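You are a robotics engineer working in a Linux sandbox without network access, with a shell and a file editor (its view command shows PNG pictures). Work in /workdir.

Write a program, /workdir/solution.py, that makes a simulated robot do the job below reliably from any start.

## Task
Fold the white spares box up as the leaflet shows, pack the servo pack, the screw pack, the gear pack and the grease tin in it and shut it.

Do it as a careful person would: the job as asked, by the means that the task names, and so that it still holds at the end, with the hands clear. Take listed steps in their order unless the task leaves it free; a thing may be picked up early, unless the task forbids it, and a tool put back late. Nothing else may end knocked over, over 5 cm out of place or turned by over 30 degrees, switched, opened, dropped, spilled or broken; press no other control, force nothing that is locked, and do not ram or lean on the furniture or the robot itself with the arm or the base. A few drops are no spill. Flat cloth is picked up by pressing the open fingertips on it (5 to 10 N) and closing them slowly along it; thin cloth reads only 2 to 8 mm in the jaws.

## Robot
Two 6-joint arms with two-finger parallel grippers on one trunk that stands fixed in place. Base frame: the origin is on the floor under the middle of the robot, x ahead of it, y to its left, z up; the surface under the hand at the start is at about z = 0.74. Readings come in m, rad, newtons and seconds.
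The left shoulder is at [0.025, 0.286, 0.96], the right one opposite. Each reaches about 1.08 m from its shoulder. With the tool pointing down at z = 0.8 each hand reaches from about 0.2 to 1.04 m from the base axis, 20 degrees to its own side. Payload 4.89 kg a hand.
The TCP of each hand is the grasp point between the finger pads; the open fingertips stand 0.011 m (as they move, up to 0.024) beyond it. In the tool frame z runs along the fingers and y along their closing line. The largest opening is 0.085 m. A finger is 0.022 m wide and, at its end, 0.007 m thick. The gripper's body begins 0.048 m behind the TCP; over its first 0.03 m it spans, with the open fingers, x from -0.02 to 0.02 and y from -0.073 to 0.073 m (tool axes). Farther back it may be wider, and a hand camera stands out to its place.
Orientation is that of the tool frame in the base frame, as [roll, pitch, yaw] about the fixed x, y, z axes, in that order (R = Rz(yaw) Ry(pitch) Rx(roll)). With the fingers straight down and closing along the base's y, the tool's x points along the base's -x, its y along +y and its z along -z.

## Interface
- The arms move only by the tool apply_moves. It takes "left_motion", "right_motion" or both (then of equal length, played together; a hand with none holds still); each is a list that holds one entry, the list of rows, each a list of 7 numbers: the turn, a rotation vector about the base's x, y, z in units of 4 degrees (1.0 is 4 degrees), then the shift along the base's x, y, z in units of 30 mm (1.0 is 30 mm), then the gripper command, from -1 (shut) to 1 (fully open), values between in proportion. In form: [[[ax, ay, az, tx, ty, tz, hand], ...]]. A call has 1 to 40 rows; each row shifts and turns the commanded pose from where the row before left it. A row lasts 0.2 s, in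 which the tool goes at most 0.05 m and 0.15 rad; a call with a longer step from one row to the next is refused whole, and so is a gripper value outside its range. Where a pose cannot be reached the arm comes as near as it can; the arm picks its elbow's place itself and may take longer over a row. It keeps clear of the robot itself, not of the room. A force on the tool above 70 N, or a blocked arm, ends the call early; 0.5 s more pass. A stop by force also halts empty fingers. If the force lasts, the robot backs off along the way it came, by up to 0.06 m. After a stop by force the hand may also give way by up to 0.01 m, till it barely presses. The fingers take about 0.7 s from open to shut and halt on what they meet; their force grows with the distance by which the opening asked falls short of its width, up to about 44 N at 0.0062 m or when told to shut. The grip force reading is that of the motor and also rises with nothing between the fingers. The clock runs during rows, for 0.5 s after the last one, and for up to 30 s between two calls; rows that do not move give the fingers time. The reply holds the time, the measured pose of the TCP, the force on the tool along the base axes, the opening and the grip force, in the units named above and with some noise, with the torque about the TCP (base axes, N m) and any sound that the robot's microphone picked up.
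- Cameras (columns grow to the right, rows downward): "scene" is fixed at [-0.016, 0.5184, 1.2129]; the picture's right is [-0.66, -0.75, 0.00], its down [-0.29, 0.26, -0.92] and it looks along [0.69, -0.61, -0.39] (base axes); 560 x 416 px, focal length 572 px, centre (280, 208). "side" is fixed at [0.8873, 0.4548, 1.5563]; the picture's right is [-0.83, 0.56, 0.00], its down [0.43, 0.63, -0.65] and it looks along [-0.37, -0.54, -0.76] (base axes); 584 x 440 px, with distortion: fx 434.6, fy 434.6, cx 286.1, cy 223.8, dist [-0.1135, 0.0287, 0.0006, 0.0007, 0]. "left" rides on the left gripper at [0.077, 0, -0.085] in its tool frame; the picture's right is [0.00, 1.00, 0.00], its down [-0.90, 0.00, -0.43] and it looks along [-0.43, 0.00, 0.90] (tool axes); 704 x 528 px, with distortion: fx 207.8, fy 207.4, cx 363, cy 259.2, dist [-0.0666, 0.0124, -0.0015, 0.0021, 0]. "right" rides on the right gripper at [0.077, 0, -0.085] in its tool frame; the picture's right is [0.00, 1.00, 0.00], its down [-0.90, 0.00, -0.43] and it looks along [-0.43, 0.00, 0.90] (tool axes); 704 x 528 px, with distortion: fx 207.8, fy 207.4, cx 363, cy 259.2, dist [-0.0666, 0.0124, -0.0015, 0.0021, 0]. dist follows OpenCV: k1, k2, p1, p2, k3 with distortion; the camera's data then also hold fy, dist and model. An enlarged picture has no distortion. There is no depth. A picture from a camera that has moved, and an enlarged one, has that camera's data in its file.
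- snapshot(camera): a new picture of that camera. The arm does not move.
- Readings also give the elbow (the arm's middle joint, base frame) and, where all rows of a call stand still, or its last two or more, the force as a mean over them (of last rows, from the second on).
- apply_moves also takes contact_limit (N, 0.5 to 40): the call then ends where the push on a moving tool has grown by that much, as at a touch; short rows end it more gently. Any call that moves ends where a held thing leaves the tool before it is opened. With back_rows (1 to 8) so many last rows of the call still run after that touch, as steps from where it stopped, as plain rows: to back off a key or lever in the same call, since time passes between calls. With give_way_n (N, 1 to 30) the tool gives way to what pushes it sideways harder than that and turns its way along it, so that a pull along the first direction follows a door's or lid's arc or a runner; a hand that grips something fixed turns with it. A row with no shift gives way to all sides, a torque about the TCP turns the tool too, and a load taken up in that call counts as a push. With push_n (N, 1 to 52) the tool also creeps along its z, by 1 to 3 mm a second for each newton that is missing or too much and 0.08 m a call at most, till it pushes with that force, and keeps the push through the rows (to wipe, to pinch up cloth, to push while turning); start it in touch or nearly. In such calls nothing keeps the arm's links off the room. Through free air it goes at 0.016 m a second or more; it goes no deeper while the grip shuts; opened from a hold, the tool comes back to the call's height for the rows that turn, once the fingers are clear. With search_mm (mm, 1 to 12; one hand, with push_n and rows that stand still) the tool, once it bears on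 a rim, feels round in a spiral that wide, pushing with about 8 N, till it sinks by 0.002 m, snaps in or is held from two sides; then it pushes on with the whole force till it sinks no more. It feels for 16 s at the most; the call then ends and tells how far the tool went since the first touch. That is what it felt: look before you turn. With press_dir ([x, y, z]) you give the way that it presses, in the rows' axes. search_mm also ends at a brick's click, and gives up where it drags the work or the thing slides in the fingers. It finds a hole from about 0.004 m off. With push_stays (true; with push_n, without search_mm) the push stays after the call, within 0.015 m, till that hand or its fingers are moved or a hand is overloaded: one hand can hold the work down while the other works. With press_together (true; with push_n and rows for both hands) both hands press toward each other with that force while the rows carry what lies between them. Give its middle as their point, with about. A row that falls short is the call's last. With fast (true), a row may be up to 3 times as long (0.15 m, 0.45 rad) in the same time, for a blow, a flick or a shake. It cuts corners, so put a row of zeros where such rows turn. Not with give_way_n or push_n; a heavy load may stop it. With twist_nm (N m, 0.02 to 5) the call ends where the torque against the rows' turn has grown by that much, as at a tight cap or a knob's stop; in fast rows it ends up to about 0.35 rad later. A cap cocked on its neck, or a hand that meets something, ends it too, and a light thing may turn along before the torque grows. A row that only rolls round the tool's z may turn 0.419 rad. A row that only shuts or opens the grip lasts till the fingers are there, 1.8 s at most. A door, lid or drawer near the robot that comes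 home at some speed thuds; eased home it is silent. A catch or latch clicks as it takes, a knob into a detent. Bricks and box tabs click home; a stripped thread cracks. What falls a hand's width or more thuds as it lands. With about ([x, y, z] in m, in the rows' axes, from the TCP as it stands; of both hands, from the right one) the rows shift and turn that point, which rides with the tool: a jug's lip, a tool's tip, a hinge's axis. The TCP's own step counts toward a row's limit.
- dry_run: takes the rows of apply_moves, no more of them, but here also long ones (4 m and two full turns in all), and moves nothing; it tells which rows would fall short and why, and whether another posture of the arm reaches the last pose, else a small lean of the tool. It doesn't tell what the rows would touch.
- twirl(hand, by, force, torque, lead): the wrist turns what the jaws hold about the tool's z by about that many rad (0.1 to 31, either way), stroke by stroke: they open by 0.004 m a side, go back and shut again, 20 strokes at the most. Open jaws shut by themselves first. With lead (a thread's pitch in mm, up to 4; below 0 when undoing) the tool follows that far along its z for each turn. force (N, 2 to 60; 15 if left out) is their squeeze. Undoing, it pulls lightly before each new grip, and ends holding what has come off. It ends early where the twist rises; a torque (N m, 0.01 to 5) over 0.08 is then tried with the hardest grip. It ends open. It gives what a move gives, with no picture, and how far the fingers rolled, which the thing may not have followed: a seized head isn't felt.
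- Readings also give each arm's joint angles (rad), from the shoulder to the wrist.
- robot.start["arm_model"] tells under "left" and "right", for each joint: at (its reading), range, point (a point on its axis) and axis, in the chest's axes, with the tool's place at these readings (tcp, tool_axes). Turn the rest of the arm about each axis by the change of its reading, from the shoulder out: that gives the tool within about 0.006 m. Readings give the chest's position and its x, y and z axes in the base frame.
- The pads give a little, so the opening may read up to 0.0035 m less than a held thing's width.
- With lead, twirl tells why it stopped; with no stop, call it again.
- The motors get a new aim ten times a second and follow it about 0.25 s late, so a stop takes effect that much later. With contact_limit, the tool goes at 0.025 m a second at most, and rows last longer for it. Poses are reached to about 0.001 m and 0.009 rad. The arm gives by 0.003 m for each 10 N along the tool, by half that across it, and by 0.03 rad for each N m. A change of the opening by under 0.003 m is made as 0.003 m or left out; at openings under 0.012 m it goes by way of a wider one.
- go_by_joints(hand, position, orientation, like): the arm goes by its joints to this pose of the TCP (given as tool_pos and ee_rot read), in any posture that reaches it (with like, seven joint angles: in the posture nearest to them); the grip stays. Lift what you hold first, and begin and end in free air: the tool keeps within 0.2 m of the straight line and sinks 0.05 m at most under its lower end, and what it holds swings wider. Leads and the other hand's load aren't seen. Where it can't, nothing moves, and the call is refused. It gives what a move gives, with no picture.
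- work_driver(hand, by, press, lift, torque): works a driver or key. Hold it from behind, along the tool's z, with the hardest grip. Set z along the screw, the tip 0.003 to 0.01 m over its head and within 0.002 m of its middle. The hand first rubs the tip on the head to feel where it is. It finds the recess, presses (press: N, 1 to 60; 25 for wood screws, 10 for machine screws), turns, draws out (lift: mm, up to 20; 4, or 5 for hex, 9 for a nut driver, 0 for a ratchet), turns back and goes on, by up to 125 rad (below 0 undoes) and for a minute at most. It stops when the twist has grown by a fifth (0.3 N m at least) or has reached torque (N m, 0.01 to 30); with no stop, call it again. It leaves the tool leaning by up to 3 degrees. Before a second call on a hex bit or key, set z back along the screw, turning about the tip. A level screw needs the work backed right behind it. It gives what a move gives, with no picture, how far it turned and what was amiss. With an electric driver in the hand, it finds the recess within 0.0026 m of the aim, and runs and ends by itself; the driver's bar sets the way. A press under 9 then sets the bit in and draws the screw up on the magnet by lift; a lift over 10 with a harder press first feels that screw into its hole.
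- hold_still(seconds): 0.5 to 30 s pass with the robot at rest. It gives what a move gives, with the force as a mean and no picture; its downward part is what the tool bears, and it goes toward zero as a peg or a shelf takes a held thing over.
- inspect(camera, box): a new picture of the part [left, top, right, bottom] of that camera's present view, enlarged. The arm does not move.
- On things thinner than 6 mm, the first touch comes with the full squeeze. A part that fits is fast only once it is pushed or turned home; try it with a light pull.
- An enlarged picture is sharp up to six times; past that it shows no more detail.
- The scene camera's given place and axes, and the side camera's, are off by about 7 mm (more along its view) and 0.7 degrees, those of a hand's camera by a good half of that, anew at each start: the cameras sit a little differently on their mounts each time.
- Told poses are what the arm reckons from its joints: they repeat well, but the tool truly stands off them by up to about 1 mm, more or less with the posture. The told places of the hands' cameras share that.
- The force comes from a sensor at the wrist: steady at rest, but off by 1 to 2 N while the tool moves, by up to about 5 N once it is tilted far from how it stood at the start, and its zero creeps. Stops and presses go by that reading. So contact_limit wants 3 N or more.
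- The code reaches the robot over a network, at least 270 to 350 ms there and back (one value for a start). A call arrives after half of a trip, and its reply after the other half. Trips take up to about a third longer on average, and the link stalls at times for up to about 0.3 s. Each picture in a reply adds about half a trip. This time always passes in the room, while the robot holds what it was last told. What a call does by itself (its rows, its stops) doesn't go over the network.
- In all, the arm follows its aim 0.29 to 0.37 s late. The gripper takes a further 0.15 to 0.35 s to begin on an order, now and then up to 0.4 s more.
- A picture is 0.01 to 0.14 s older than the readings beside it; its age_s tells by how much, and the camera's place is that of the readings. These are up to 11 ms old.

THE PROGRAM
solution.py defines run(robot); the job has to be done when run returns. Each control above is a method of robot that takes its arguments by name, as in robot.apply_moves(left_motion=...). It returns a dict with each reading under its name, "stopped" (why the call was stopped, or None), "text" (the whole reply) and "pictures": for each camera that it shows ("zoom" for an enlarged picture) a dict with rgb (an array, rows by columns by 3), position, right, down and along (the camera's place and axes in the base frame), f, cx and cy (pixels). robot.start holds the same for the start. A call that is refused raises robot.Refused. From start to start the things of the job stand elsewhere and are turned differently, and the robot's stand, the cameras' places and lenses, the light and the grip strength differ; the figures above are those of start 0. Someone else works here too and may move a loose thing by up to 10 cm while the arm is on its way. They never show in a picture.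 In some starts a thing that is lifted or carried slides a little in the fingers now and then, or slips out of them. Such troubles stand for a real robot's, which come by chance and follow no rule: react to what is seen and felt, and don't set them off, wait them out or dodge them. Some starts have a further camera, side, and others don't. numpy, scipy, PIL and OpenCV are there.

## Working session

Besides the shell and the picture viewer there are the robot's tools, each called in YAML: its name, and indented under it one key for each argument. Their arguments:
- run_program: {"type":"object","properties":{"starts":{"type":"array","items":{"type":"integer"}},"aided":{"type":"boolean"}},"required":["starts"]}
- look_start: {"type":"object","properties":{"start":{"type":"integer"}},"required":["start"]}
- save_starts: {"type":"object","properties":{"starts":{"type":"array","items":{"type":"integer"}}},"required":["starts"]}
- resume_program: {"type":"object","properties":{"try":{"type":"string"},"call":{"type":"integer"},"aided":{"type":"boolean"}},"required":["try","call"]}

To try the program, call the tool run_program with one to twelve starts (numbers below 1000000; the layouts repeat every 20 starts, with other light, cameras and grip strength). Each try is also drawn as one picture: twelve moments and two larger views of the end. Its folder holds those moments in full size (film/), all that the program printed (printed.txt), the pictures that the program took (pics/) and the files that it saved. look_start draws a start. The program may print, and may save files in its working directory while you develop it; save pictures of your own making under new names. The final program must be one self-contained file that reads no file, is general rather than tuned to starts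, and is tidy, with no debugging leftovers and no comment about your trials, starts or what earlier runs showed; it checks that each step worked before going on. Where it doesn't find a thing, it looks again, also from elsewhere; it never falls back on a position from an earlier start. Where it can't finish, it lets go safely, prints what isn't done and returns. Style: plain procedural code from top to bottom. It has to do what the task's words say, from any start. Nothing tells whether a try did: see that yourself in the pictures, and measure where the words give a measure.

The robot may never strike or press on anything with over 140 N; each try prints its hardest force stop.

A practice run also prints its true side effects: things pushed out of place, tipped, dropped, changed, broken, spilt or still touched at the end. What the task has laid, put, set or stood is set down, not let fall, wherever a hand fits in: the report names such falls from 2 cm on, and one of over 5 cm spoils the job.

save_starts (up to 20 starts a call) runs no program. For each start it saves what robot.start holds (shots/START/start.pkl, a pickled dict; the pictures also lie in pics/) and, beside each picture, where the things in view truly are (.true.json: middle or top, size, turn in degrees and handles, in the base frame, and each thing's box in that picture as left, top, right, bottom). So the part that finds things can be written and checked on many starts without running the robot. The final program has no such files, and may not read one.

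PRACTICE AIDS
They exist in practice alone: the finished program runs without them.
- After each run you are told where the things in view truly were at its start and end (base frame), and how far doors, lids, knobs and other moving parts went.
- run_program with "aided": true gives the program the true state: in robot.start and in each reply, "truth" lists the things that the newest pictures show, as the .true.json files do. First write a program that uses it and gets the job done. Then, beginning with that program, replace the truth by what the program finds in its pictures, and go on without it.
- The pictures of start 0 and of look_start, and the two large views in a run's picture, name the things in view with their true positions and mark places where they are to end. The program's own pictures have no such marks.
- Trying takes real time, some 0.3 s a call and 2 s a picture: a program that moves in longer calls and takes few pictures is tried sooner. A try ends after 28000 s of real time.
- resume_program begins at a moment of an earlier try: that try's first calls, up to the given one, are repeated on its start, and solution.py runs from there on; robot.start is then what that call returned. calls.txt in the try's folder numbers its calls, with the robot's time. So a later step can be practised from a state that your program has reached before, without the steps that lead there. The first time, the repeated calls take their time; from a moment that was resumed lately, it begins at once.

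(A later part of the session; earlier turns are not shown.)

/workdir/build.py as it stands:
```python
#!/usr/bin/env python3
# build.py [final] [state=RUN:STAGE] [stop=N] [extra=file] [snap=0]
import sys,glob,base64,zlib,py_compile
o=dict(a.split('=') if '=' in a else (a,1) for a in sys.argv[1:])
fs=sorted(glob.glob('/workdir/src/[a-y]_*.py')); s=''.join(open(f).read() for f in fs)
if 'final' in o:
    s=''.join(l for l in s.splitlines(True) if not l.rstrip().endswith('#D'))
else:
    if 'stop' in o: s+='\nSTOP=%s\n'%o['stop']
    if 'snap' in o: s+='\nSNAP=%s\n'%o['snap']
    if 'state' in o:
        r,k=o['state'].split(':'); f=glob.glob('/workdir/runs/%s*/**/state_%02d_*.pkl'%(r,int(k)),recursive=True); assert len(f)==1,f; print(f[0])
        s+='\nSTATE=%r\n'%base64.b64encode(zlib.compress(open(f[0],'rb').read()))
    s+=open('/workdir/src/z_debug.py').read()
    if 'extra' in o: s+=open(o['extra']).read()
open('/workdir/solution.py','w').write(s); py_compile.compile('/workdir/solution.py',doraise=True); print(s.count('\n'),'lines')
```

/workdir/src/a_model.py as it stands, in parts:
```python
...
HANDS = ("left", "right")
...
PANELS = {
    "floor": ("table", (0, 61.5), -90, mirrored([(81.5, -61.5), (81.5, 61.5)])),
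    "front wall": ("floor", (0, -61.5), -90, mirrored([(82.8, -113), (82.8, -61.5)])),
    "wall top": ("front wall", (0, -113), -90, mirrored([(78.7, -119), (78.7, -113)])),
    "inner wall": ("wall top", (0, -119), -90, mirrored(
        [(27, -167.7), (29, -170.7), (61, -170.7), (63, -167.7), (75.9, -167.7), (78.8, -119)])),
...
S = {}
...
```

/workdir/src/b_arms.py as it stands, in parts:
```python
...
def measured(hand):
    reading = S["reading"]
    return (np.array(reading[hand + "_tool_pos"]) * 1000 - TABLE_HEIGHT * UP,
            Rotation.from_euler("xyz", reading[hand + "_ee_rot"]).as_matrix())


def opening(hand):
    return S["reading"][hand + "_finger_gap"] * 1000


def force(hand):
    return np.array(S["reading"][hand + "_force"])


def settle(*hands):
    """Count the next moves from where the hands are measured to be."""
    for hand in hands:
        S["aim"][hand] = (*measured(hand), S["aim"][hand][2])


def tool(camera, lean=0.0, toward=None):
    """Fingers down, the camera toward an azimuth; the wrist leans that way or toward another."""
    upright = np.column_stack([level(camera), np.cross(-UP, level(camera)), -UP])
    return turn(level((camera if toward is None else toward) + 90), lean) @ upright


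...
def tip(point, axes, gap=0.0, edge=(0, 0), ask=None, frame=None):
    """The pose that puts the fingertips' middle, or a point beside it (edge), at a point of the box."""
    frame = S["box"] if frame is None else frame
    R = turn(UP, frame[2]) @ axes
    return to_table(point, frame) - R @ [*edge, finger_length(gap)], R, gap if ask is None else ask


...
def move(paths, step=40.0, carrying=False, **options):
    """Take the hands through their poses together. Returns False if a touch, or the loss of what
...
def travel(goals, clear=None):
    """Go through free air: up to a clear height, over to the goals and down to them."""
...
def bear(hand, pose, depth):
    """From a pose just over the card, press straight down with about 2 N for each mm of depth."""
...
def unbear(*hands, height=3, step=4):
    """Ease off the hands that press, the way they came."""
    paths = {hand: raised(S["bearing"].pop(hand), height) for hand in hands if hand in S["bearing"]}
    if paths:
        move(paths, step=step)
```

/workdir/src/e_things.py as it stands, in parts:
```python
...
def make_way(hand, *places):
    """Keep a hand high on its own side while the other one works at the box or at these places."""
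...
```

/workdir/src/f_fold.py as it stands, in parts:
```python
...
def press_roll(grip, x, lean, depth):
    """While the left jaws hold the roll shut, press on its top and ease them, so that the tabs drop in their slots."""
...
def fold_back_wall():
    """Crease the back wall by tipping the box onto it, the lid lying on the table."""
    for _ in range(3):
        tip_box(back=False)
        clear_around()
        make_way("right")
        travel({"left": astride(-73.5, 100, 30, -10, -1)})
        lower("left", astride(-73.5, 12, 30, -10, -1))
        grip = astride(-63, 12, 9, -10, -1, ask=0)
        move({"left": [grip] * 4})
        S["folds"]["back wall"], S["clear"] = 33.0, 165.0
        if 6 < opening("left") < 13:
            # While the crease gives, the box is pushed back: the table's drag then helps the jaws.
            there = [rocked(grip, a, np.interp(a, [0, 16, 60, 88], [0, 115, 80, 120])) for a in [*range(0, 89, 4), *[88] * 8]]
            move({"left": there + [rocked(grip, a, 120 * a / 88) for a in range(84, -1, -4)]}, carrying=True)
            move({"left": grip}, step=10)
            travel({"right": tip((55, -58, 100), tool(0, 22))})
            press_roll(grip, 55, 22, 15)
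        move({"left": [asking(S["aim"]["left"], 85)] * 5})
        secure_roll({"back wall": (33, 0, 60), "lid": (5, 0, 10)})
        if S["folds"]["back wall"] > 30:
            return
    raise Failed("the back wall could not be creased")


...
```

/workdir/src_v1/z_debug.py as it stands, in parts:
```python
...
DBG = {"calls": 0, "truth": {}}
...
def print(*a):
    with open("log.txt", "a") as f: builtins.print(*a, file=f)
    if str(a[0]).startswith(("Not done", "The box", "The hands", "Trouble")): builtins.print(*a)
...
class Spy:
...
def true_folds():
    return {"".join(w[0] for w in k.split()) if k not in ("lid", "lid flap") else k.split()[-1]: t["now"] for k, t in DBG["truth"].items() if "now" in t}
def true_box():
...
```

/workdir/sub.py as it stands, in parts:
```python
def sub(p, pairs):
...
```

```bash
cd /workdir && for f in $(ls -d runs/0[4-7]*/); do l=$(find $f -name log.txt | head -1); [ -n "$l" ] && echo "$f $(grep -o 'wt=[0-9]*([0-9]*)' $l | sed 's/.*(//;s/)//' | tail -12 | tr '\n' ' ')"; done | awk 'NF>3' | tail -70; sed -n 135,196p solution.py
```

```text
runs/041_start0/ 82 80 80 80 
runs/041_start11/ 81 77 77 
runs/041_start12/ 89 87 87 
runs/041_start17/ 87 83 83 83 
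runs/041_start2/ 79 75 75 74 
runs/041_start3/ 83 81 81 80 
runs/041_start6/ 87 84 84 
runs/042_start12/ 85 83 85 85 85 85 85 85 
runs/042_start31/ 86 84 86 86 86 86 86 85 
runs/042_start6/ 82 79 79 79 79 79 79 78 
runs/042_start7/ 81 77 78 78 78 78 78 78 78 78 77 
runs/045_start10/ 85 78 86 86 86 86 86 86 
runs/045_start13/ 85 74 83 83 83 83 83 83 
runs/045_start14/ 71 80 80 80 80 80 80 80 80 80 80 80 
runs/045_start15/ 83 71 81 81 81 81 81 81 81 
runs/045_start16/ 81 58 45 42 42 
runs/045_start5/ 85 81 83 83 83 83 83 82 
runs/045_start8/ 82 71 47 
runs/045_start9/ 84 81 82 82 82 82 82 82 
runs/049_start9/ 45 46 46 43 42 31 29 
runs/051_start11/ 87 89 89 89 89 89 89 
runs/051_start14/ 86 81 81 81 81 81 81 
runs/051_start16/ 87 92 88 88 88 88 88 88 88 
runs/051_start18/ 90 88 88 88 88 88 88 
runs/051_start19/ 88 90 90 90 90 90 90 
runs/051_start2/ 87 90 90 90 90 90 90 90 
runs/051_start6/ 93 93 91 91 91 91 91 91 
runs/051_start8/ 83 87 86 86 86 86 86 85 
runs/059_start20/ 89 90 90 90 90 90 90 
runs/059_start23/ 86 88 88 88 88 88 88 
runs/059_start24/ 89 89 89 89 
runs/059_start27/ 89 90 90 90 90 90 90 
runs/059_start32/ 90 88 88 88 88 88 88 
runs/059_start37/ 85 88 88 88 88 88 87 
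runs/059_start56/ 87 90 90 90 90 90 89 
runs/060_start21/ 93 89 89 89 89 89 89 89 88 
runs/060_start22/ 89 88 88 88 88 88 88 88 
runs/060_start24/ 86 88 88 88 88 88 88 
runs/060_start25/ 89 90 90 90 90 
runs/060_start26/ 85 89 89 89 89 89 89 89 89 89 89 
runs/060_start28/ 85 84 84 84 84 84 84 84 
runs/060_start29/ 88 89 89 89 89 89 89 
runs/060_start30/ 88 90 90 90 90 90 90 
runs/061_start25/ 88 90 90 90 90 90 90 
runs/061_start33/ 89 89 89 89 89 89 89 
runs/061_start34/ 92 90 90 90 90 90 90 
runs/061_start35/ 87 89 89 89 89 89 89 
runs/061_start36/ 88 89 89 89 89 89 89 
runs/061_start38/ 89 85 85 85 85 85 85 
runs/061_start39/ 89 90 90 90 90 90 90 
runs/061_start41/ 89 89 89 89 89 89 89 
runs/061_start45/ 92 90 90 90 90 90 90 89 
runs/061_start46/ 88 81 81 81 81 81 81 
runs/064_start25/ 90 90 90 90 90 90 89 89 89 89 89 89 
runs/065_start25/ 90 90 90 90 90 90 90 90 90 90 90 90 
runs/066_start25/ 90 90 89 89 89 
runs/067_start40/ 89 91 91 90 90 90 90 90 90 90 90 90 
runs/067_start42/ 87 92 92 92 92 92 92 92 92 92 92 92 
runs/067_start43/ 88 90 90 90 90 90 90 90 90 90 90 90 
runs/067_start44/ 90 90 90 90 90 90 90 90 90 90 90 89 
runs/067_start47/ 85 83 83 83 83 83 83 83 83 83 83 83 
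runs/067_start51/ 87 89 89 89 89 89 89 89 89 89 89 89 
runs/067_start52/ 89 89 89 89 89 89 89 89 89 89 89 88 
runs/067_start55/ 90 90 90 90 90 90 90 90 90 90 90 90 
runs/067_start57/ 86 86 86 86 86 86 86 86 86 86 86 85 
runs/067_start58/ 90 89 89 89 88 88 88 88 88 88 88 88 
runs/069_start125/ 87 87 87 87 87 87 87 87 87 86 86 86 
runs/076_start40/ 92 92 93 93 94 94 94 94 95 94 

def settle(*hands):
    """Count the next moves from where the hands are measured to be."""
    for hand in hands:
        S["aim"][hand] = (*measured(hand), S["aim"][hand][2])


def tool(camera, lean=0.0, toward=None):
    """Fingers down, the camera toward an azimuth; the wrist leans that way or toward another."""
    upright = np.column_stack([level(camera), np.cross(-UP, level(camera)), -UP])
    return turn(level((camera if toward is None else toward) + 90), lean) @ upright


def tool_along(up, camera):
    """The wrist in the direction up from the fingertips, the camera toward an azimuth."""
    z = -unit(up)
    x = unit(level(camera) - z * (level(camera) @ z))
    return np.column_stack([x, np.cross(z, x), z])


def finger_length(gap):
    """How far the fingertips stand beyond the TCP at this opening."""
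    return np.sqrt(57.5 ** 2 - (gap / 2 - 5.7) ** 2) - 33


def tip(point, axes, gap=0.0, edge=(0, 0), ask=None, frame=None):
    """The pose that puts the fingertips' middle, or a point beside it (edge), at a point of the box."""
    frame = S["box"] if frame is None else frame
    R = turn(UP, frame[2]) @ axes
    return to_table(point, frame) - R @ [*edge, finger_length(gap)], R, gap if ask is None else ask


def touching(point, normal, axes):
    """The pose in which the shut fingertips just touch a face at a point."""
    x, y, _ = abs(axes.T @ normal)
    return tip(point + normal * (11 * x + 7 * y), axes)


def shifted(pose, by):
    return pose[0] + by, pose[1], pose[2]


def raised(pose, by):
    return shifted(pose, by * UP)


def asking(pose, gap):
    return pose[0], pose[1], gap


def viewing(x, y, height, camera=180):
    """The pose in which a hand's camera stands at that height over a point of the table."""
    return np.array([x, y, height]) - tool(camera) @ [77, 0, -85], tool(camera), 0.0


def posture(hand, pose):
    """How much farther the arm could stretch in this pose, and the turn of its last joint."""
    s = -SIDE[hand]
    x, _, z = pose[1].T
    wrist = pose[0] - 242 * z - [60, 420 * s, 960 - TABLE_HEIGHT]
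    pan = np.degrees(np.arctan2(wrist[1], wrist[0]) + s * np.arcsin(134 / max(134, np.hypot(*wrist[:2]))))
    link = unit(np.cross(z, level(pan + 90)))
```

```bash
cd /workdir && cat > t10.py <<'EOF'

def report(tag):
    DBG["truth"] = {}
    S["robot"].snapshot(camera="scene"); S["robot"].snapshot(camera="left")
    T = true_folds()
    builtins.print(tag, "clicks", S["clicks"], " ".join("%s=%.1f" % (k, T[k]) for k in ("fw", "wt", "iw", "ls", "rs", "lfe", "rfe") if k in T), "F", force("left"), force("right"), "gap %.1f" % opening("left"))
def begin(robot):
    S.update(robot=Spy(robot), reading=robot.start, box=np.zeros(3), folds=dict.fromkeys(PANELS, 0.0), things={}, bearing={},
             mounts={camera: np.zeros(7) for camera in HANDS + ("scene",)}, clicks=0, carrying=None, clear=165.0)
    S["reading"] = S["robot"].hold_still(seconds=0.5)
    S["aim"] = {hand: (*measured(hand), opening(hand)) for hand in HANDS}
    for c in ("scene", "left", "right"): S["robot"].snapshot(camera=c)
    S["box"] = true_box()
def run(robot):
    begin(robot)
    report("start")
    make_way("left")
    for x, depth in ((0, 6), (0, 10), (0, 14), (0, 20)):
        travel({"right": tip((x, -58, 100), tool(0, 10))})
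        move({"right": [tip((x, -58, 63), tool(0, 10))] * 2})
        settle("right")
        f = bear("right", tip((x, -58, 57), tool(0, 10)), depth)
        report("pressed %s %s %.1f" % (x, depth, f))
        unbear("right", height=15)
        report("   released")
EOF
./build.py extra=t10.py
```

```text
1815 lines
```

resume_program:
  try: "078_start155"
  call: 241
  aided: true

```text
start 155: the program crashed; ended at 638 s after 6 calls; force stops 0; side effects: none; picture: runs/079_start155/film.png
truly, at the start (base frame, m): white spares box middle [0.622, -0.037, 0.741], turned -58.0 degrees; servo pack middle [0.447, 0.124, 0.75], turned 81.0 degrees; white spares box inside top [0.623, -0.036, 0.743], turned -58.0 degrees; screw pack middle [0.82, -0.202, 0.748], turned -120.0 degrees; gear pack middle [0.64, 0.171, 0.748], turned 144.0 degrees; grease tin middle [0.899, -0.06, 0.748], turned -143.0 degrees; white spares box right front ear middle [0.604, -0.174, 0.741], turned to -0.0 degrees (shut 90.0, open 0.0); box leaflet middle [0.852, 0.23, 0.883], turned -45.0 degrees; white spares box right side middle [0.678, -0.128, 0.741], turned to -0.0 degrees (shut 90.0, open 0.0); white spares box left lid wing middle [0.718, 0.135, 0.741], turned to 0.0 degrees (shut 90.0, open 0.0); white spares box left back ear middle [0.639, 0.1, 0.741], turned to 0.0 degrees (shut 90.0, open 0.0); white spares box front wall middle [0.548, -0.083, 0.741], turned to -0.0 degrees (shut 90.0, open 0.0); white spares box wall top middle [0.523, -0.098, 0.741], turned to -0.0 degrees (shut 90.0, open 0.0); white spares box inner wall middle [0.499, -0.113, 0.741], turned to -0.0 degrees (shut 90.0, open 0.0); white spares box right back ear middle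 [0.752, -0.082, 0.741], turned to 0.0 degrees (shut 90.0, open 0.0); white spares box left side middle [0.565, 0.055, 0.741], turned to -0.0 degrees (shut 90.0, open 0.0)
truly, at the end (base frame, m): white spares box middle [0.531, 0.036, 0.741], turned -89.0 degrees; servo pack middle [0.45, 0.21, 0.75], turned 90.0 degrees; white spares box inside top [0.532, 0.036, 0.743], turned -89.0 degrees; screw pack middle [0.82, -0.202, 0.748], turned -120.0 degrees; gear pack middle [0.641, 0.251, 0.748], turned -180.0 degrees; grease tin middle [0.899, -0.06, 0.748], turned -143.0 degrees; white spares box left lid wing middle [0.68, 0.135, 0.806], turned to 0.5 degrees (shut 90.0, open 0.0); white spares box lid flap middle [0.742, 0.041, 0.85], turned to 0.2 degrees (shut 90.0, open 0.0); white spares box right lid wing middle [0.685, -0.056, 0.805], turned to 0.4 degrees (shut 90.0, open 0.0); white spares box lid middle [0.68, 0.04, 0.804], turned to 3.9 degrees (shut 90.0, open 0.0); white spares box left side middle [0.529, 0.118, 0.767], turned to 88.9 degrees (shut 90.0, open 0.0); white spares box left back ear middle [0.591, 0.091, 0.768], turned to 83.9 degrees (shut 90.0, open 0.0); white spares box wall top middle [0.472, 0.035, 0.793], turned to 81.3 degrees (shut 90.0, open 0.0); white spares box left front ear middle [0.471, 0.088, 0.768], turned to 89.6 degrees (shut 90.0, open 0.0); white spares box right side middle [0.533, -0.046, 0.767], turned to 88.9 degrees (shut 90.0, open 0.0); box leaflet middle [0.852, 0.23, 0.883], turned -45.0 degrees
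truly, parts that move: white spares box right front ear turns from 90 (shut) to 0 (open) degrees: -0 at the start, -37.8 to 153.7 on the way, 89.6 at the end; white spares box right side turns from 90 (shut) to 0 (open) degrees: -0 at the start, -0 to 150.8 on the way, 88.9 at the end; white spares box left lid wing turns from 90 (shut) to 0 (open) degrees: 0 at the start, 0 to 0.5 on the way, 0.5 at the end; white spares box left back ear turns from 90 (shut) to 0 (open) degrees: 0 at the start, -43.3 to 152.8 on the way, 83.9 at the end; white spares box front wall turns from 90 (shut) to 0 (open) degrees: -0 at the start, -0 to 90.6 on the way, 89.5 at the end; white spares box wall top turns from 90 (shut) to 0 (open) degrees: -0 at the start, -0 to 85.3 on the way, 81.3 at the end; white spares box inner wall turns from 90 (shut) to 0 (open) degrees: -0 at the start, -0 to 128.9 on the way, 97.8 at the end; white spares box right back ear turns from 90 (shut) to 0 (open) degrees: 0 at the start, -38.2 to 152 on the way, 83.9 at the end
start clicks 0 wt=81.3 ls=88.9 rs=88.9 lfe=89.6 F [ 0.2  0.6 -0.5] [-0.4  0.3 -0.5] gap 0.0
Traceback (most recent call last):
  File "solution.py", line 1807, in run
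    make_way("left")
    ~~~~~~~~^^^^^^^^
  File "solution.py", line 925, in make_way
    goal = viewing(420, s * (360 + max(s * place[1] for place in (S["work"], *places))), 340)
                                                                  ~^^^^^^^^
KeyError: 'work'
```

```bash
cd /workdir && sed -i 's/^    S\["box"\] = true_box()/    S["box"] = true_box(); S["work"] = S["box"].copy(); builtins.print(S["box"])/' t10.py && ./build.py extra=t10.py
```

```text
1815 lines
```

resume_program:
  try: "078_start155"
  call: 241
  aided: true

```text
start 155: the program ran to its end; ended at 692 s after 43 calls; force stops 0; side effects: none; picture: runs/080_start155/film.png
truly, at the start (base frame, m): white spares box middle [0.622, -0.037, 0.741], turned -58.0 degrees; servo pack middle [0.447, 0.124, 0.75], turned 81.0 degrees; white spares box inside top [0.623, -0.036, 0.743], turned -58.0 degrees; screw pack middle [0.82, -0.202, 0.748], turned -120.0 degrees; gear pack middle [0.64, 0.171, 0.748], turned 144.0 degrees; grease tin middle [0.899, -0.06, 0.748], turned -143.0 degrees; white spares box right front ear middle [0.604, -0.174, 0.741], turned to -0.0 degrees (shut 90.0, open 0.0); box leaflet middle [0.852, 0.23, 0.883], turned -45.0 degrees; white spares box right side middle [0.678, -0.128, 0.741], turned to -0.0 degrees (shut 90.0, open 0.0); white spares box left lid wing middle [0.718, 0.135, 0.741], turned to 0.0 degrees (shut 90.0, open 0.0); white spares box left back ear middle [0.639, 0.1, 0.741], turned to 0.0 degrees (shut 90.0, open 0.0); white spares box front wall middle [0.548, -0.083, 0.741], turned to -0.0 degrees (shut 90.0, open 0.0); white spares box wall top middle [0.523, -0.098, 0.741], turned to -0.0 degrees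 (shut 90.0, open 0.0); white spares box inner wall middle [0.499, -0.113, 0.741], turned to -0.0 degrees (shut 90.0, open 0.0); white spares box right back ear middle [0.752, -0.082, 0.741], turned to 0.0 degrees (shut 90.0, open 0.0); white spares box left side middle [0.565, 0.055, 0.741], turned to -0.0 degrees (shut 90.0, open 0.0)
truly, at the end (base frame, m): white spares box middle [0.528, 0.035, 0.741], turned -89.0 degrees; servo pack middle [0.45, 0.21, 0.75], turned 90.0 degrees; white spares box inside top [0.529, 0.035, 0.743], turned -89.0 degrees; screw pack middle [0.82, -0.202, 0.748], turned -120.0 degrees; gear pack middle [0.641, 0.251, 0.748], turned -180.0 degrees; grease tin middle [0.899, -0.06, 0.748], turned -143.0 degrees; white spares box wall top middle [0.469, 0.033, 0.793], turned to 88.7 degrees (shut 90.0, open 0.0); white spares box inner wall middle [0.473, 0.033, 0.767], turned to 90.5 degrees (shut 90.0, open 0.0); white spares box front wall middle [0.466, 0.033, 0.767], turned to 89.4 degrees (shut 90.0, open 0.0); white spares box right front ear middle [0.471, -0.019, 0.767], turned to 89.6 degrees (shut 90.0, open 0.0); white spares box right side middle [0.53, -0.047, 0.767], turned to 89.3 degrees (shut 90.0, open 0.0); white spares box left side middle [0.526, 0.117, 0.767], turned to 89.3 degrees (shut 90.0, open 0.0); white spares box right back ear middle [0.59, -0.017, 0.767], turned to 83.9 degrees (shut 90.0, open 0.0); white spares box left back ear middle [0.587, 0.09, 0.767], turned to 83.9 degrees (shut 90.0, open 0.0); white spares box back wall middle [0.611, 0.037, 0.755], turned to 30.8 degrees (shut 90.0, open 0.0); white spares box lid middle [0.68, 0.039, 0.8], turned to 3.9 degrees (shut 90.0, open 0.0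)
truly, parts that move: white spares box right front ear turns from 90 (shut) to 0 (open) degrees: -0 at the start, -0 to 89.6 on the way, 89.6 at the end; white spares box right side turns from 90 (shut) to 0 (open) degrees: -0 at the start, -0 to 89.3 on the way, 89.3 at the end; white spares box left lid wing turns from 90 (shut) to 0 (open) degrees: 0 at the start, 0 to 0.5 on the way, 0.5 at the end; white spares box left back ear turns from 90 (shut) to 0 (open) degrees: 0 at the start, 0 to 84 on the way, 83.9 at the end; white spares box front wall turns from 90 (shut) to 0 (open) degrees: -0 at the start, -0 to 90.5 on the way, 89.4 at the end; white spares box wall top turns from 90 (shut) to 0 (open) degrees: -0 at the start, -0 to 89.8 on the way, 88.7 at the end; white spares box inner wall turns from 90 (shut) to 0 (open) degrees: -0 at the start, -0 to 97.8 on the way, 90.5 at the end; white spares box right back ear turns from 90 (shut) to 0 (open) degrees: 0 at the start, 0 to 84 on the way, 83.9 at the end
[530.9  36.2 -88.7]
start clicks 0 wt=81.3 ls=88.9 rs=88.9 F [ 0.4  0.3 -0.3] [-0.2  0.3 -0.4] gap 0.0
pressed 0 6 13.6 clicks 0 fw=90.0 wt=81.3 iw=97.8 ls=88.9 rs=88.9 F [ 0.5  0.2 -0.2] [-1.3 -0.3 13.3] gap 0.0
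   released clicks 0 fw=89.5 wt=81.3 iw=97.8 ls=88.9 rs=88.9 F [ 0.4  0.6 -0.4] [-0.8  0.4 -0.7] gap 0.0
pressed 0 10 19.6 clicks 0 fw=90.0 wt=81.3 iw=97.8 ls=88.9 rs=88.9 F [ 0.7  1.  -0.2] [ 0.1 -0.1 19.4] gap 0.0
   released clicks 0 fw=89.5 wt=81.3 iw=97.8 ls=88.9 rs=88.9 F [ 0.3  0.9 -0.1] [-0.3  0.3 -0.4] gap 0.0
pressed 0 14 25.8 clicks 0 fw=90.0 wt=81.3 iw=97.8 ls=88.9 rs=88.9 F [0.3 0.6 0.2] [-0.7  2.5 26. ] gap 0.0
   released clicks 0 fw=89.5 wt=81.3 iw=97.8 ls=88.9 rs=88.9 F [0.3 0.7 0.2] [-0.5 -0.7 -0.9] gap 0.0
pressed 0 20 36.1 clicks 0 fw=90.5 wt=89.8 iw=90.7 ls=89.2 rs=89.2 F [ 0.1  0.7 -0.3] [-0.1  0.3 36.4] gap 0.0
   released clicks 0 fw=89.4 wt=88.7 iw=90.5 ls=89.3 rs=89.3 F [0.1 0.4 0. ] [-1.2  0.1 -0.2] gap 0.0
```

```bash
cd /workdir && cp final_v2.py solution.py && grep -n "^def " final_v2.py | tr '\n' ' ' | sed 's/def //g' | cut -c1-3500; echo; grep -n "^def make_way" -A12 final_v2.py; grep -n "^def press(" -A16 final_v2.py; grep -n "^def clear_around" -A40 final_v2.py;  grep -n "^def look(" -A62 final_v2.py; cat sub.py
```

```text
31:mirrored(half): 69:cs(angle): 73:level(azimuth): 77:unit(v): 81:wrap(angle): 85:turn(axis, angle): 89:to_table(points, place=None): 94:to_box(points, place=None): 99:panel_frames(place, folds): 110:card_faces(place, folds): 122:measured(hand): 128:opening(hand): 132:force(hand): 136:settle(*hands): 142:tool(camera, lean=0.0, toward=None): 148:tool_along(up, camera): 155:finger_length(gap): 160:tip(point, axes, gap=0.0, edge=(0, 0), ask=None, frame=None): 167:touching(point, normal, axes): 173:shifted(pose, by): 177:raised(pose, by): 181:asking(pose, gap): 185:viewing(x, y, height, camera=180): 190:posture(hand, pose): 201:ease(hand, poses): 206:steps_through(paths, step): 222:play(rows, **options): 239:move(paths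, step=40.0, carrying=False, **options): 260:spin_between(hand, start, goal): 267:travel(goals, clear=None): 282:lower(hand, pose): 288:bear(hand, pose, depth): 299:unbear(*hands, height=3, step=4): 312:prepare(camera, picture): 328:take(*cameras): 332:project(picture, points, mount=None): 339:project_all(picture, polygons): 343:sample(image, pixels): 348:filled(polygons, shape): 355:cells(points): 362:search_box(pictures, yaws, radius): 381:over_table(picture): 390:search_fold(pictures, name, low, high): 402:rim_points(): 420:rim(place, folds, along=0.0): 425:card_edges(picture, span): 455:fit_box(pictures, free=(), calibrate=False): 483:outline(place): 488:distance_from(polygons): 493:find_table(pictures): 520:room(points): 526:colourful(rgb, colour): 534:thing_outline(name, place, margin=0.0): 540:match_thing(name, pictures, centre, radius): 582:find_thing(name, pictures, centre, radius): 593:rest(*hands): 600:look(expected=None): 622:look_again(): 633:follow_thing(name, pictures): 641:follow_things(pictures, box_before): 657:floor_under(place, box=None): 663:confirm_box(*cameras): 674:overview(x=500, y=0): 685:calibrate(pictures): 698:find_things(names, pictures): 711:far_room(points): 716:working_place(): 728:survey(): 746:block(x0, x1, y0, y1, frame): 750:hull(polygons): 754:apart(a, others): 765:other_things(name): 769:walls(): 776:raised_lid(): 785:span(name, grasp): 789:grasp_pose(name, grasp, place, height, spare): 795:hand_outline(grasp, place): 800:grasp_fits(name, grasp, place, spare): 809:choose_grasp(name, lengthwise): 829:pick(name, lengthwise): 859:route(name, grasp, start, goal): 879:carry(name, grasp, place): 907:make_way(hand, *places): 916:drawing_poses(hand, name, way, length): 928:draw_clear(name): 958:set_aside(name, zones): 980:clear_zones(zones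, margin): 991:work_zones(place): 997:in_box(name): 1002:place_in_box(name, grasp): 1014:pack(name): 1040:outward(s): 1044:press(hand, point, axes, edge=(11, 0), depth=11): 1054:clear_around(): 1058:at_edge(crease, out, distance, height, facing=1): 1063:lift_edge(hand, crease, out, length, top, bite, facing=1, least_bite=None): 1086:against(crease, out, length, angle, reach, facing=1, lean=0.0): 1095:fold_panel(hand, name, crease, out, length, top, bite, facing=1): 1109:side_hands(sides): 1124:raise_side(sides): 1139:higher_side(): 1143:raise_first_side(): 1149:raise_second_side(): 1155:slide_path(start, goal): 1164:slide_zones(): 1168:off_place(): 1172:slide_blank(): 1200:at_side(s, angle, lean, off=1.5): 1205:push_sides(top, lean, wait=0): 1217:set_sides(): 1228:square_sides(): 1238:at_ear(s, e, angle, off=1.5): 1248:fold_ears(s): 1265:astride(outer, height, gap, x=0, s=1, ask=None): 1270:on_front_arc(angle): 1276:raise_front(bite): 1293:over_top(angle): 1300

907:def make_way(hand, *places):
908-    """Keep a hand high on its own side while the other one works at the box or at these places."""
909-    s = -SIDE[hand]
910-    goal = viewing(420, s * (360 + max(s * place[1] for place in (S["work"], *places))), 340)
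911-    if np.linalg.norm(goal[0] - S["aim"][hand][0]) > 40:
912-        unbear(hand)
913-        travel({hand: goal})
914-
915-
916-def drawing_poses(hand, name, way, length):
917-    """The shut fingertips coming in over a thing, on its top, and drawing it that far toward an azimuth."""
918-    place = S["things"][name]
919-    top = floor_under(place) + THINGS[name][2]
1044:def press(hand, point, axes, edge=(11, 0), depth=11):
1045-    """Hold the card down on the table with the shut fingertips."""
1046-    height = 3 if edge[0] else 6
1047-    travel({hand: tip((*point, 110), axes, edge=edge)})
1048-    confirm_box(OTHER[hand])
1049-    lower(hand, tip((*point, height + 4), axes, edge=edge))
1050-    if bear(hand, tip((*point, height), axes, edge=edge), depth) < 10:
1051-        raise Upset("the card is not felt under the hand")
1052-
1053-
1054-def clear_around():
1055-    clear_zones(work_zones(S["box"]), -4)
1056-
1057-
1058-def at_edge(crease, out, distance, height, facing=1):
1059-    """The upright fingers' flat side at a distance from a crease; facing -1 has the camera inward."""
1060-    return tip(np.array([*crease, height]) + distance * level(out), tool(out if facing > 0 else out - 180), edge=(-11 * facing, 0))
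1054:def clear_around():
1055-    clear_zones(work_zones(S["box"]), -4)
1056-
1057-
1058-def at_edge(crease, out, distance, height, facing=1):
1059-    """The upright fingers' flat side at a distance from a crease; facing -1 has the camera inward."""
1060-    return tip(np.array([*crease, height]) + distance * level(out), tool(out if facing > 0 else out - 180), edge=(-11 * facing, 0))
1061-
1062-
1063-def lift_edge(hand, crease, out, length, top, bite, facing=1, least_bite=None):
1064-    """Raise a flat panel: the fingers push lightly on its cut edge and take it up by friction."""
1065-    travel({hand: at_edge(crease, out, length + 7, 90, facing)})
1066-    lower(hand, at_edge(crease, out, length + 7, 8, facing))
1067-    settle(hand)
1068-    free, way = force(hand), turn(UP, S["box"][2]) @ level(out)
1069-    overhangs = room(to_table(np.array([*crease, 0]) + length * level(out))).min() < 0
1070-    for low in (-4.0 if overhangs else -1.5, 0.8):
1071-        move({hand: [at_edge(crease, out, length + 6, low, facing)] + [at_edge(crease, out, length - 4, low, facing)] * 2}, step=3)
1072-        short = (measured(hand)[0] - at_edge(crease, out, length, low, facing)[0]) @ way
1073-        if short < 1.5 or low > 0:
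1074-            break
1075-        # The fingers have met the table's edge before the card's.
1076-        move({hand: [at_edge(crease, out, length + 10, z, facing) for z in (low, 3)]}, step=3)
1077-    if (force(hand) - free) @ way > 2.5:
1078-        move({hand: [at_edge(crease, out, short + length * cs(a)[0] - np.interp(a, [4, 20], [bite, least_bite or bite]),
1079-                             low + (length + 1) * cs(a)[1], facing) for a in range(0, top + 1, 4)]})
1080-    if (force(hand) - free) @ way > 2.5:
1081-        return True
1082-    move({hand: shifted(S["aim"][hand], 8 * way)}, step=4)
1083-    return False
1084-
1085-
1086-def against(crease, out, length, angle, reach, facing=1, lean=0.0):
1087-    """The fingers pushing a raised panel to an angle: on its edge up to upright, then on its face."""
1088-    c, s = cs(angle)
1089-    if angle <= 90:
1090-        return at_edge(crease, out, length * c + 1.5 * s, min(reach - 3, max(3, length * s - 10)), facing)
1091-    point = np.array([*crease, 1.5 + reach * s - 1.5 * c]) + (reach * c + 1.5 * s) * level(out)
1092-    return tip(point, tool(out if facing > 0 else out - 180, lean), edge=(-11 * facing, 0))
1093-
1094-
600:def look(expected=None):
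601-    """Measure the box's place, and the folds given with their expected, least and greatest angle."""
602-    expected = expected or {}
603-    box, folds = S["box"], {**S["folds"], **{name: angles[0] for name, angles in expected.items()}}
604-    rest(*HANDS)
605-    for again in (False, True):
606-        pictures = overview(min(box[0], 580), box[1]) if again else take(*HANDS)
607-        for radius, enough in ((0, 0.45), (250, 0.4)):
608-            S["box"], S["folds"] = box, dict(folds)
609-            if radius:
610-                search_box(pictures, box[2] + np.arange(-92, 93, 4), radius)
611-            fit_box(pictures)
612-            for name, (_, low, high) in expected.items():
613-                search_fold(pictures, name, low, high)
614-            seen = fit_box(pictures, list(expected))
615-            if seen > enough:
616-                follow_things(pictures, box)
617-                return
618-    S["box"], S["folds"] = box, folds
619-    raise Failed("the box is not seen where it should be")
620-
621-
622-def look_again():
623-    """Look after a mishap. Once the back wall is creased, the empty box may lie tipped back,
624-    and the lid of the packed one may stand at any angle."""
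625-    if S["folds"]["back wall"] < 20:
626-        look()
627-    elif any(floor_under(place) for place in S["things"].values()):
628-        look({"back wall": (50, 20, 90), "lid": (25, 0, 90)})
629-    else:
630-        look({"floor": (S["folds"]["floor"], 0, 45), "back wall": (33, 0, 60)})
631-
632-
633-def follow_thing(name, pictures):
634-    """Note where a thing on the table lies now, if someone has moved it. Tells whether it is seen."""
635-    score, found = match_thing(name, pictures, S["things"][name], 130)
636-    if score > 0.3 and np.hypot(*(found - S["things"][name])[:2]) > 12:
637-        S["things"][name] = found
638-    return score > 0.3
639-
640-
641-def follow_things(pictures, box_before):
642-    """Things in the box have gone along with it; those on the table are looked for, if need be from higher up."""
643-    unseen = []
644-    for name, place in S["things"].items():
645-        x, y, _ = to_box([*place[:2], 0], box_before)
646-        if floor_under(place, box_before):
647-            S["things"][name] = np.array([*to_table((x, y, 0))[:2], place[2] + S["box"][2] - box_before[2]])
648-        elif not follow_thing(name, pictures):
649-            unseen.append(name)
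650-    if unseen:
651-        pictures = overview()
652-        for name in unseen:
653-            follow_thing(name, pictures)
654-        rest(*HANDS)
655-
656-
657-def floor_under(place, box=None):
658-    """The height of what a thing lies on: the table, or the floor of the box once its walls stand."""
659-    x, y, _ = to_box([*place[:2], 0], box)
660-    return 3.0 if abs(x) < 80 and abs(y) < 60 and S["folds"]["front wall"] > 45 else 0.0
661-
662-
def sub(p, pairs):
    p='/workdir/src/'+p; s=open(p).read()
    for a,b in pairs:
        if isinstance(a,tuple):
            i=s.index(a[0]); j=s.index(a[1],i) if a[1] else len(s); s=s[:i]+b+s[j:]
        else:
            assert s.count(a)==1,(p,a,s.count(a)); s=s.replace(a,b)
    open(p,'w').write(s)
```

```bash
cd /workdir && python3 - <<'EOF'
from sub import sub
import glob,os
f=[os.path.basename(p) for p in glob.glob('src/*.py') if 'press_roll(grip, 55, 22, 15)' in open(p).read()]
print(f)
sub(f[0],[("press_roll(grip, 55, 22, 15)","press_roll(grip, 55, 22, 21)")])
EOF
./build.py stop=11 snap=0; ls runs/061_start46 | head -30; grep "== stage" runs/061_start46/log.txt
```

```text
['f_fold.py']
1794 lines
calls.txt
film
film.png
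log.txt
pics
printed.txt
solution.py
state_00_010.pkl
state_01_027.pkl
state_02_036.pkl
state_03_059.pkl
state_04_066.pkl
state_05_081.pkl
state_06_096.pkl
state_07_102.pkl
state_08_144.pkl
state_09_147.pkl
state_10_162.pkl
state_11_177.pkl
state_12_191.pkl
state_13_209.pkl
state_14_222.pkl
state_15_235.pkl
state_16_248.pkl
state_17_261.pkl
== stage 0 raise_first_side call 10 t 18.9
== stage 1 slide_blank call 27 t 72.8
== stage 2 raise_second_side call 36 t 94.2
== stage 3 set_sides call 59 t 153.2
== stage 4 fold_ears 1 call 66 t 189.7
== stage 5 fold_ears -1 call 81 t 242.0
== stage 6 square_sides call 96 t 294.4
== stage 7 fold_front call 102 t 310.3
== stage 8 secure_roll call 144 t 425.2
== stage 9 fold_wing 1 call 147 t 429.8
== stage 10 fold_wing -1 call 162 t 477.6
== stage 11 fold_flap call 177 t 525.7
== stage 12 fold_back_wall call 191 t 568.5
== stage 13 pack servo pack call 209 t 620.8
== stage 14 pack screw pack call 222 t 649.8
== stage 15 pack gear pack call 235 t 678.9
== stage 16 pack grease tin call 248 t 709.1
== stage 17 shut_lid call 261 t 736.8
```

```bash
cd /workdir && ./build.py stop=10 snap=0
```

```text
1794 lines
```

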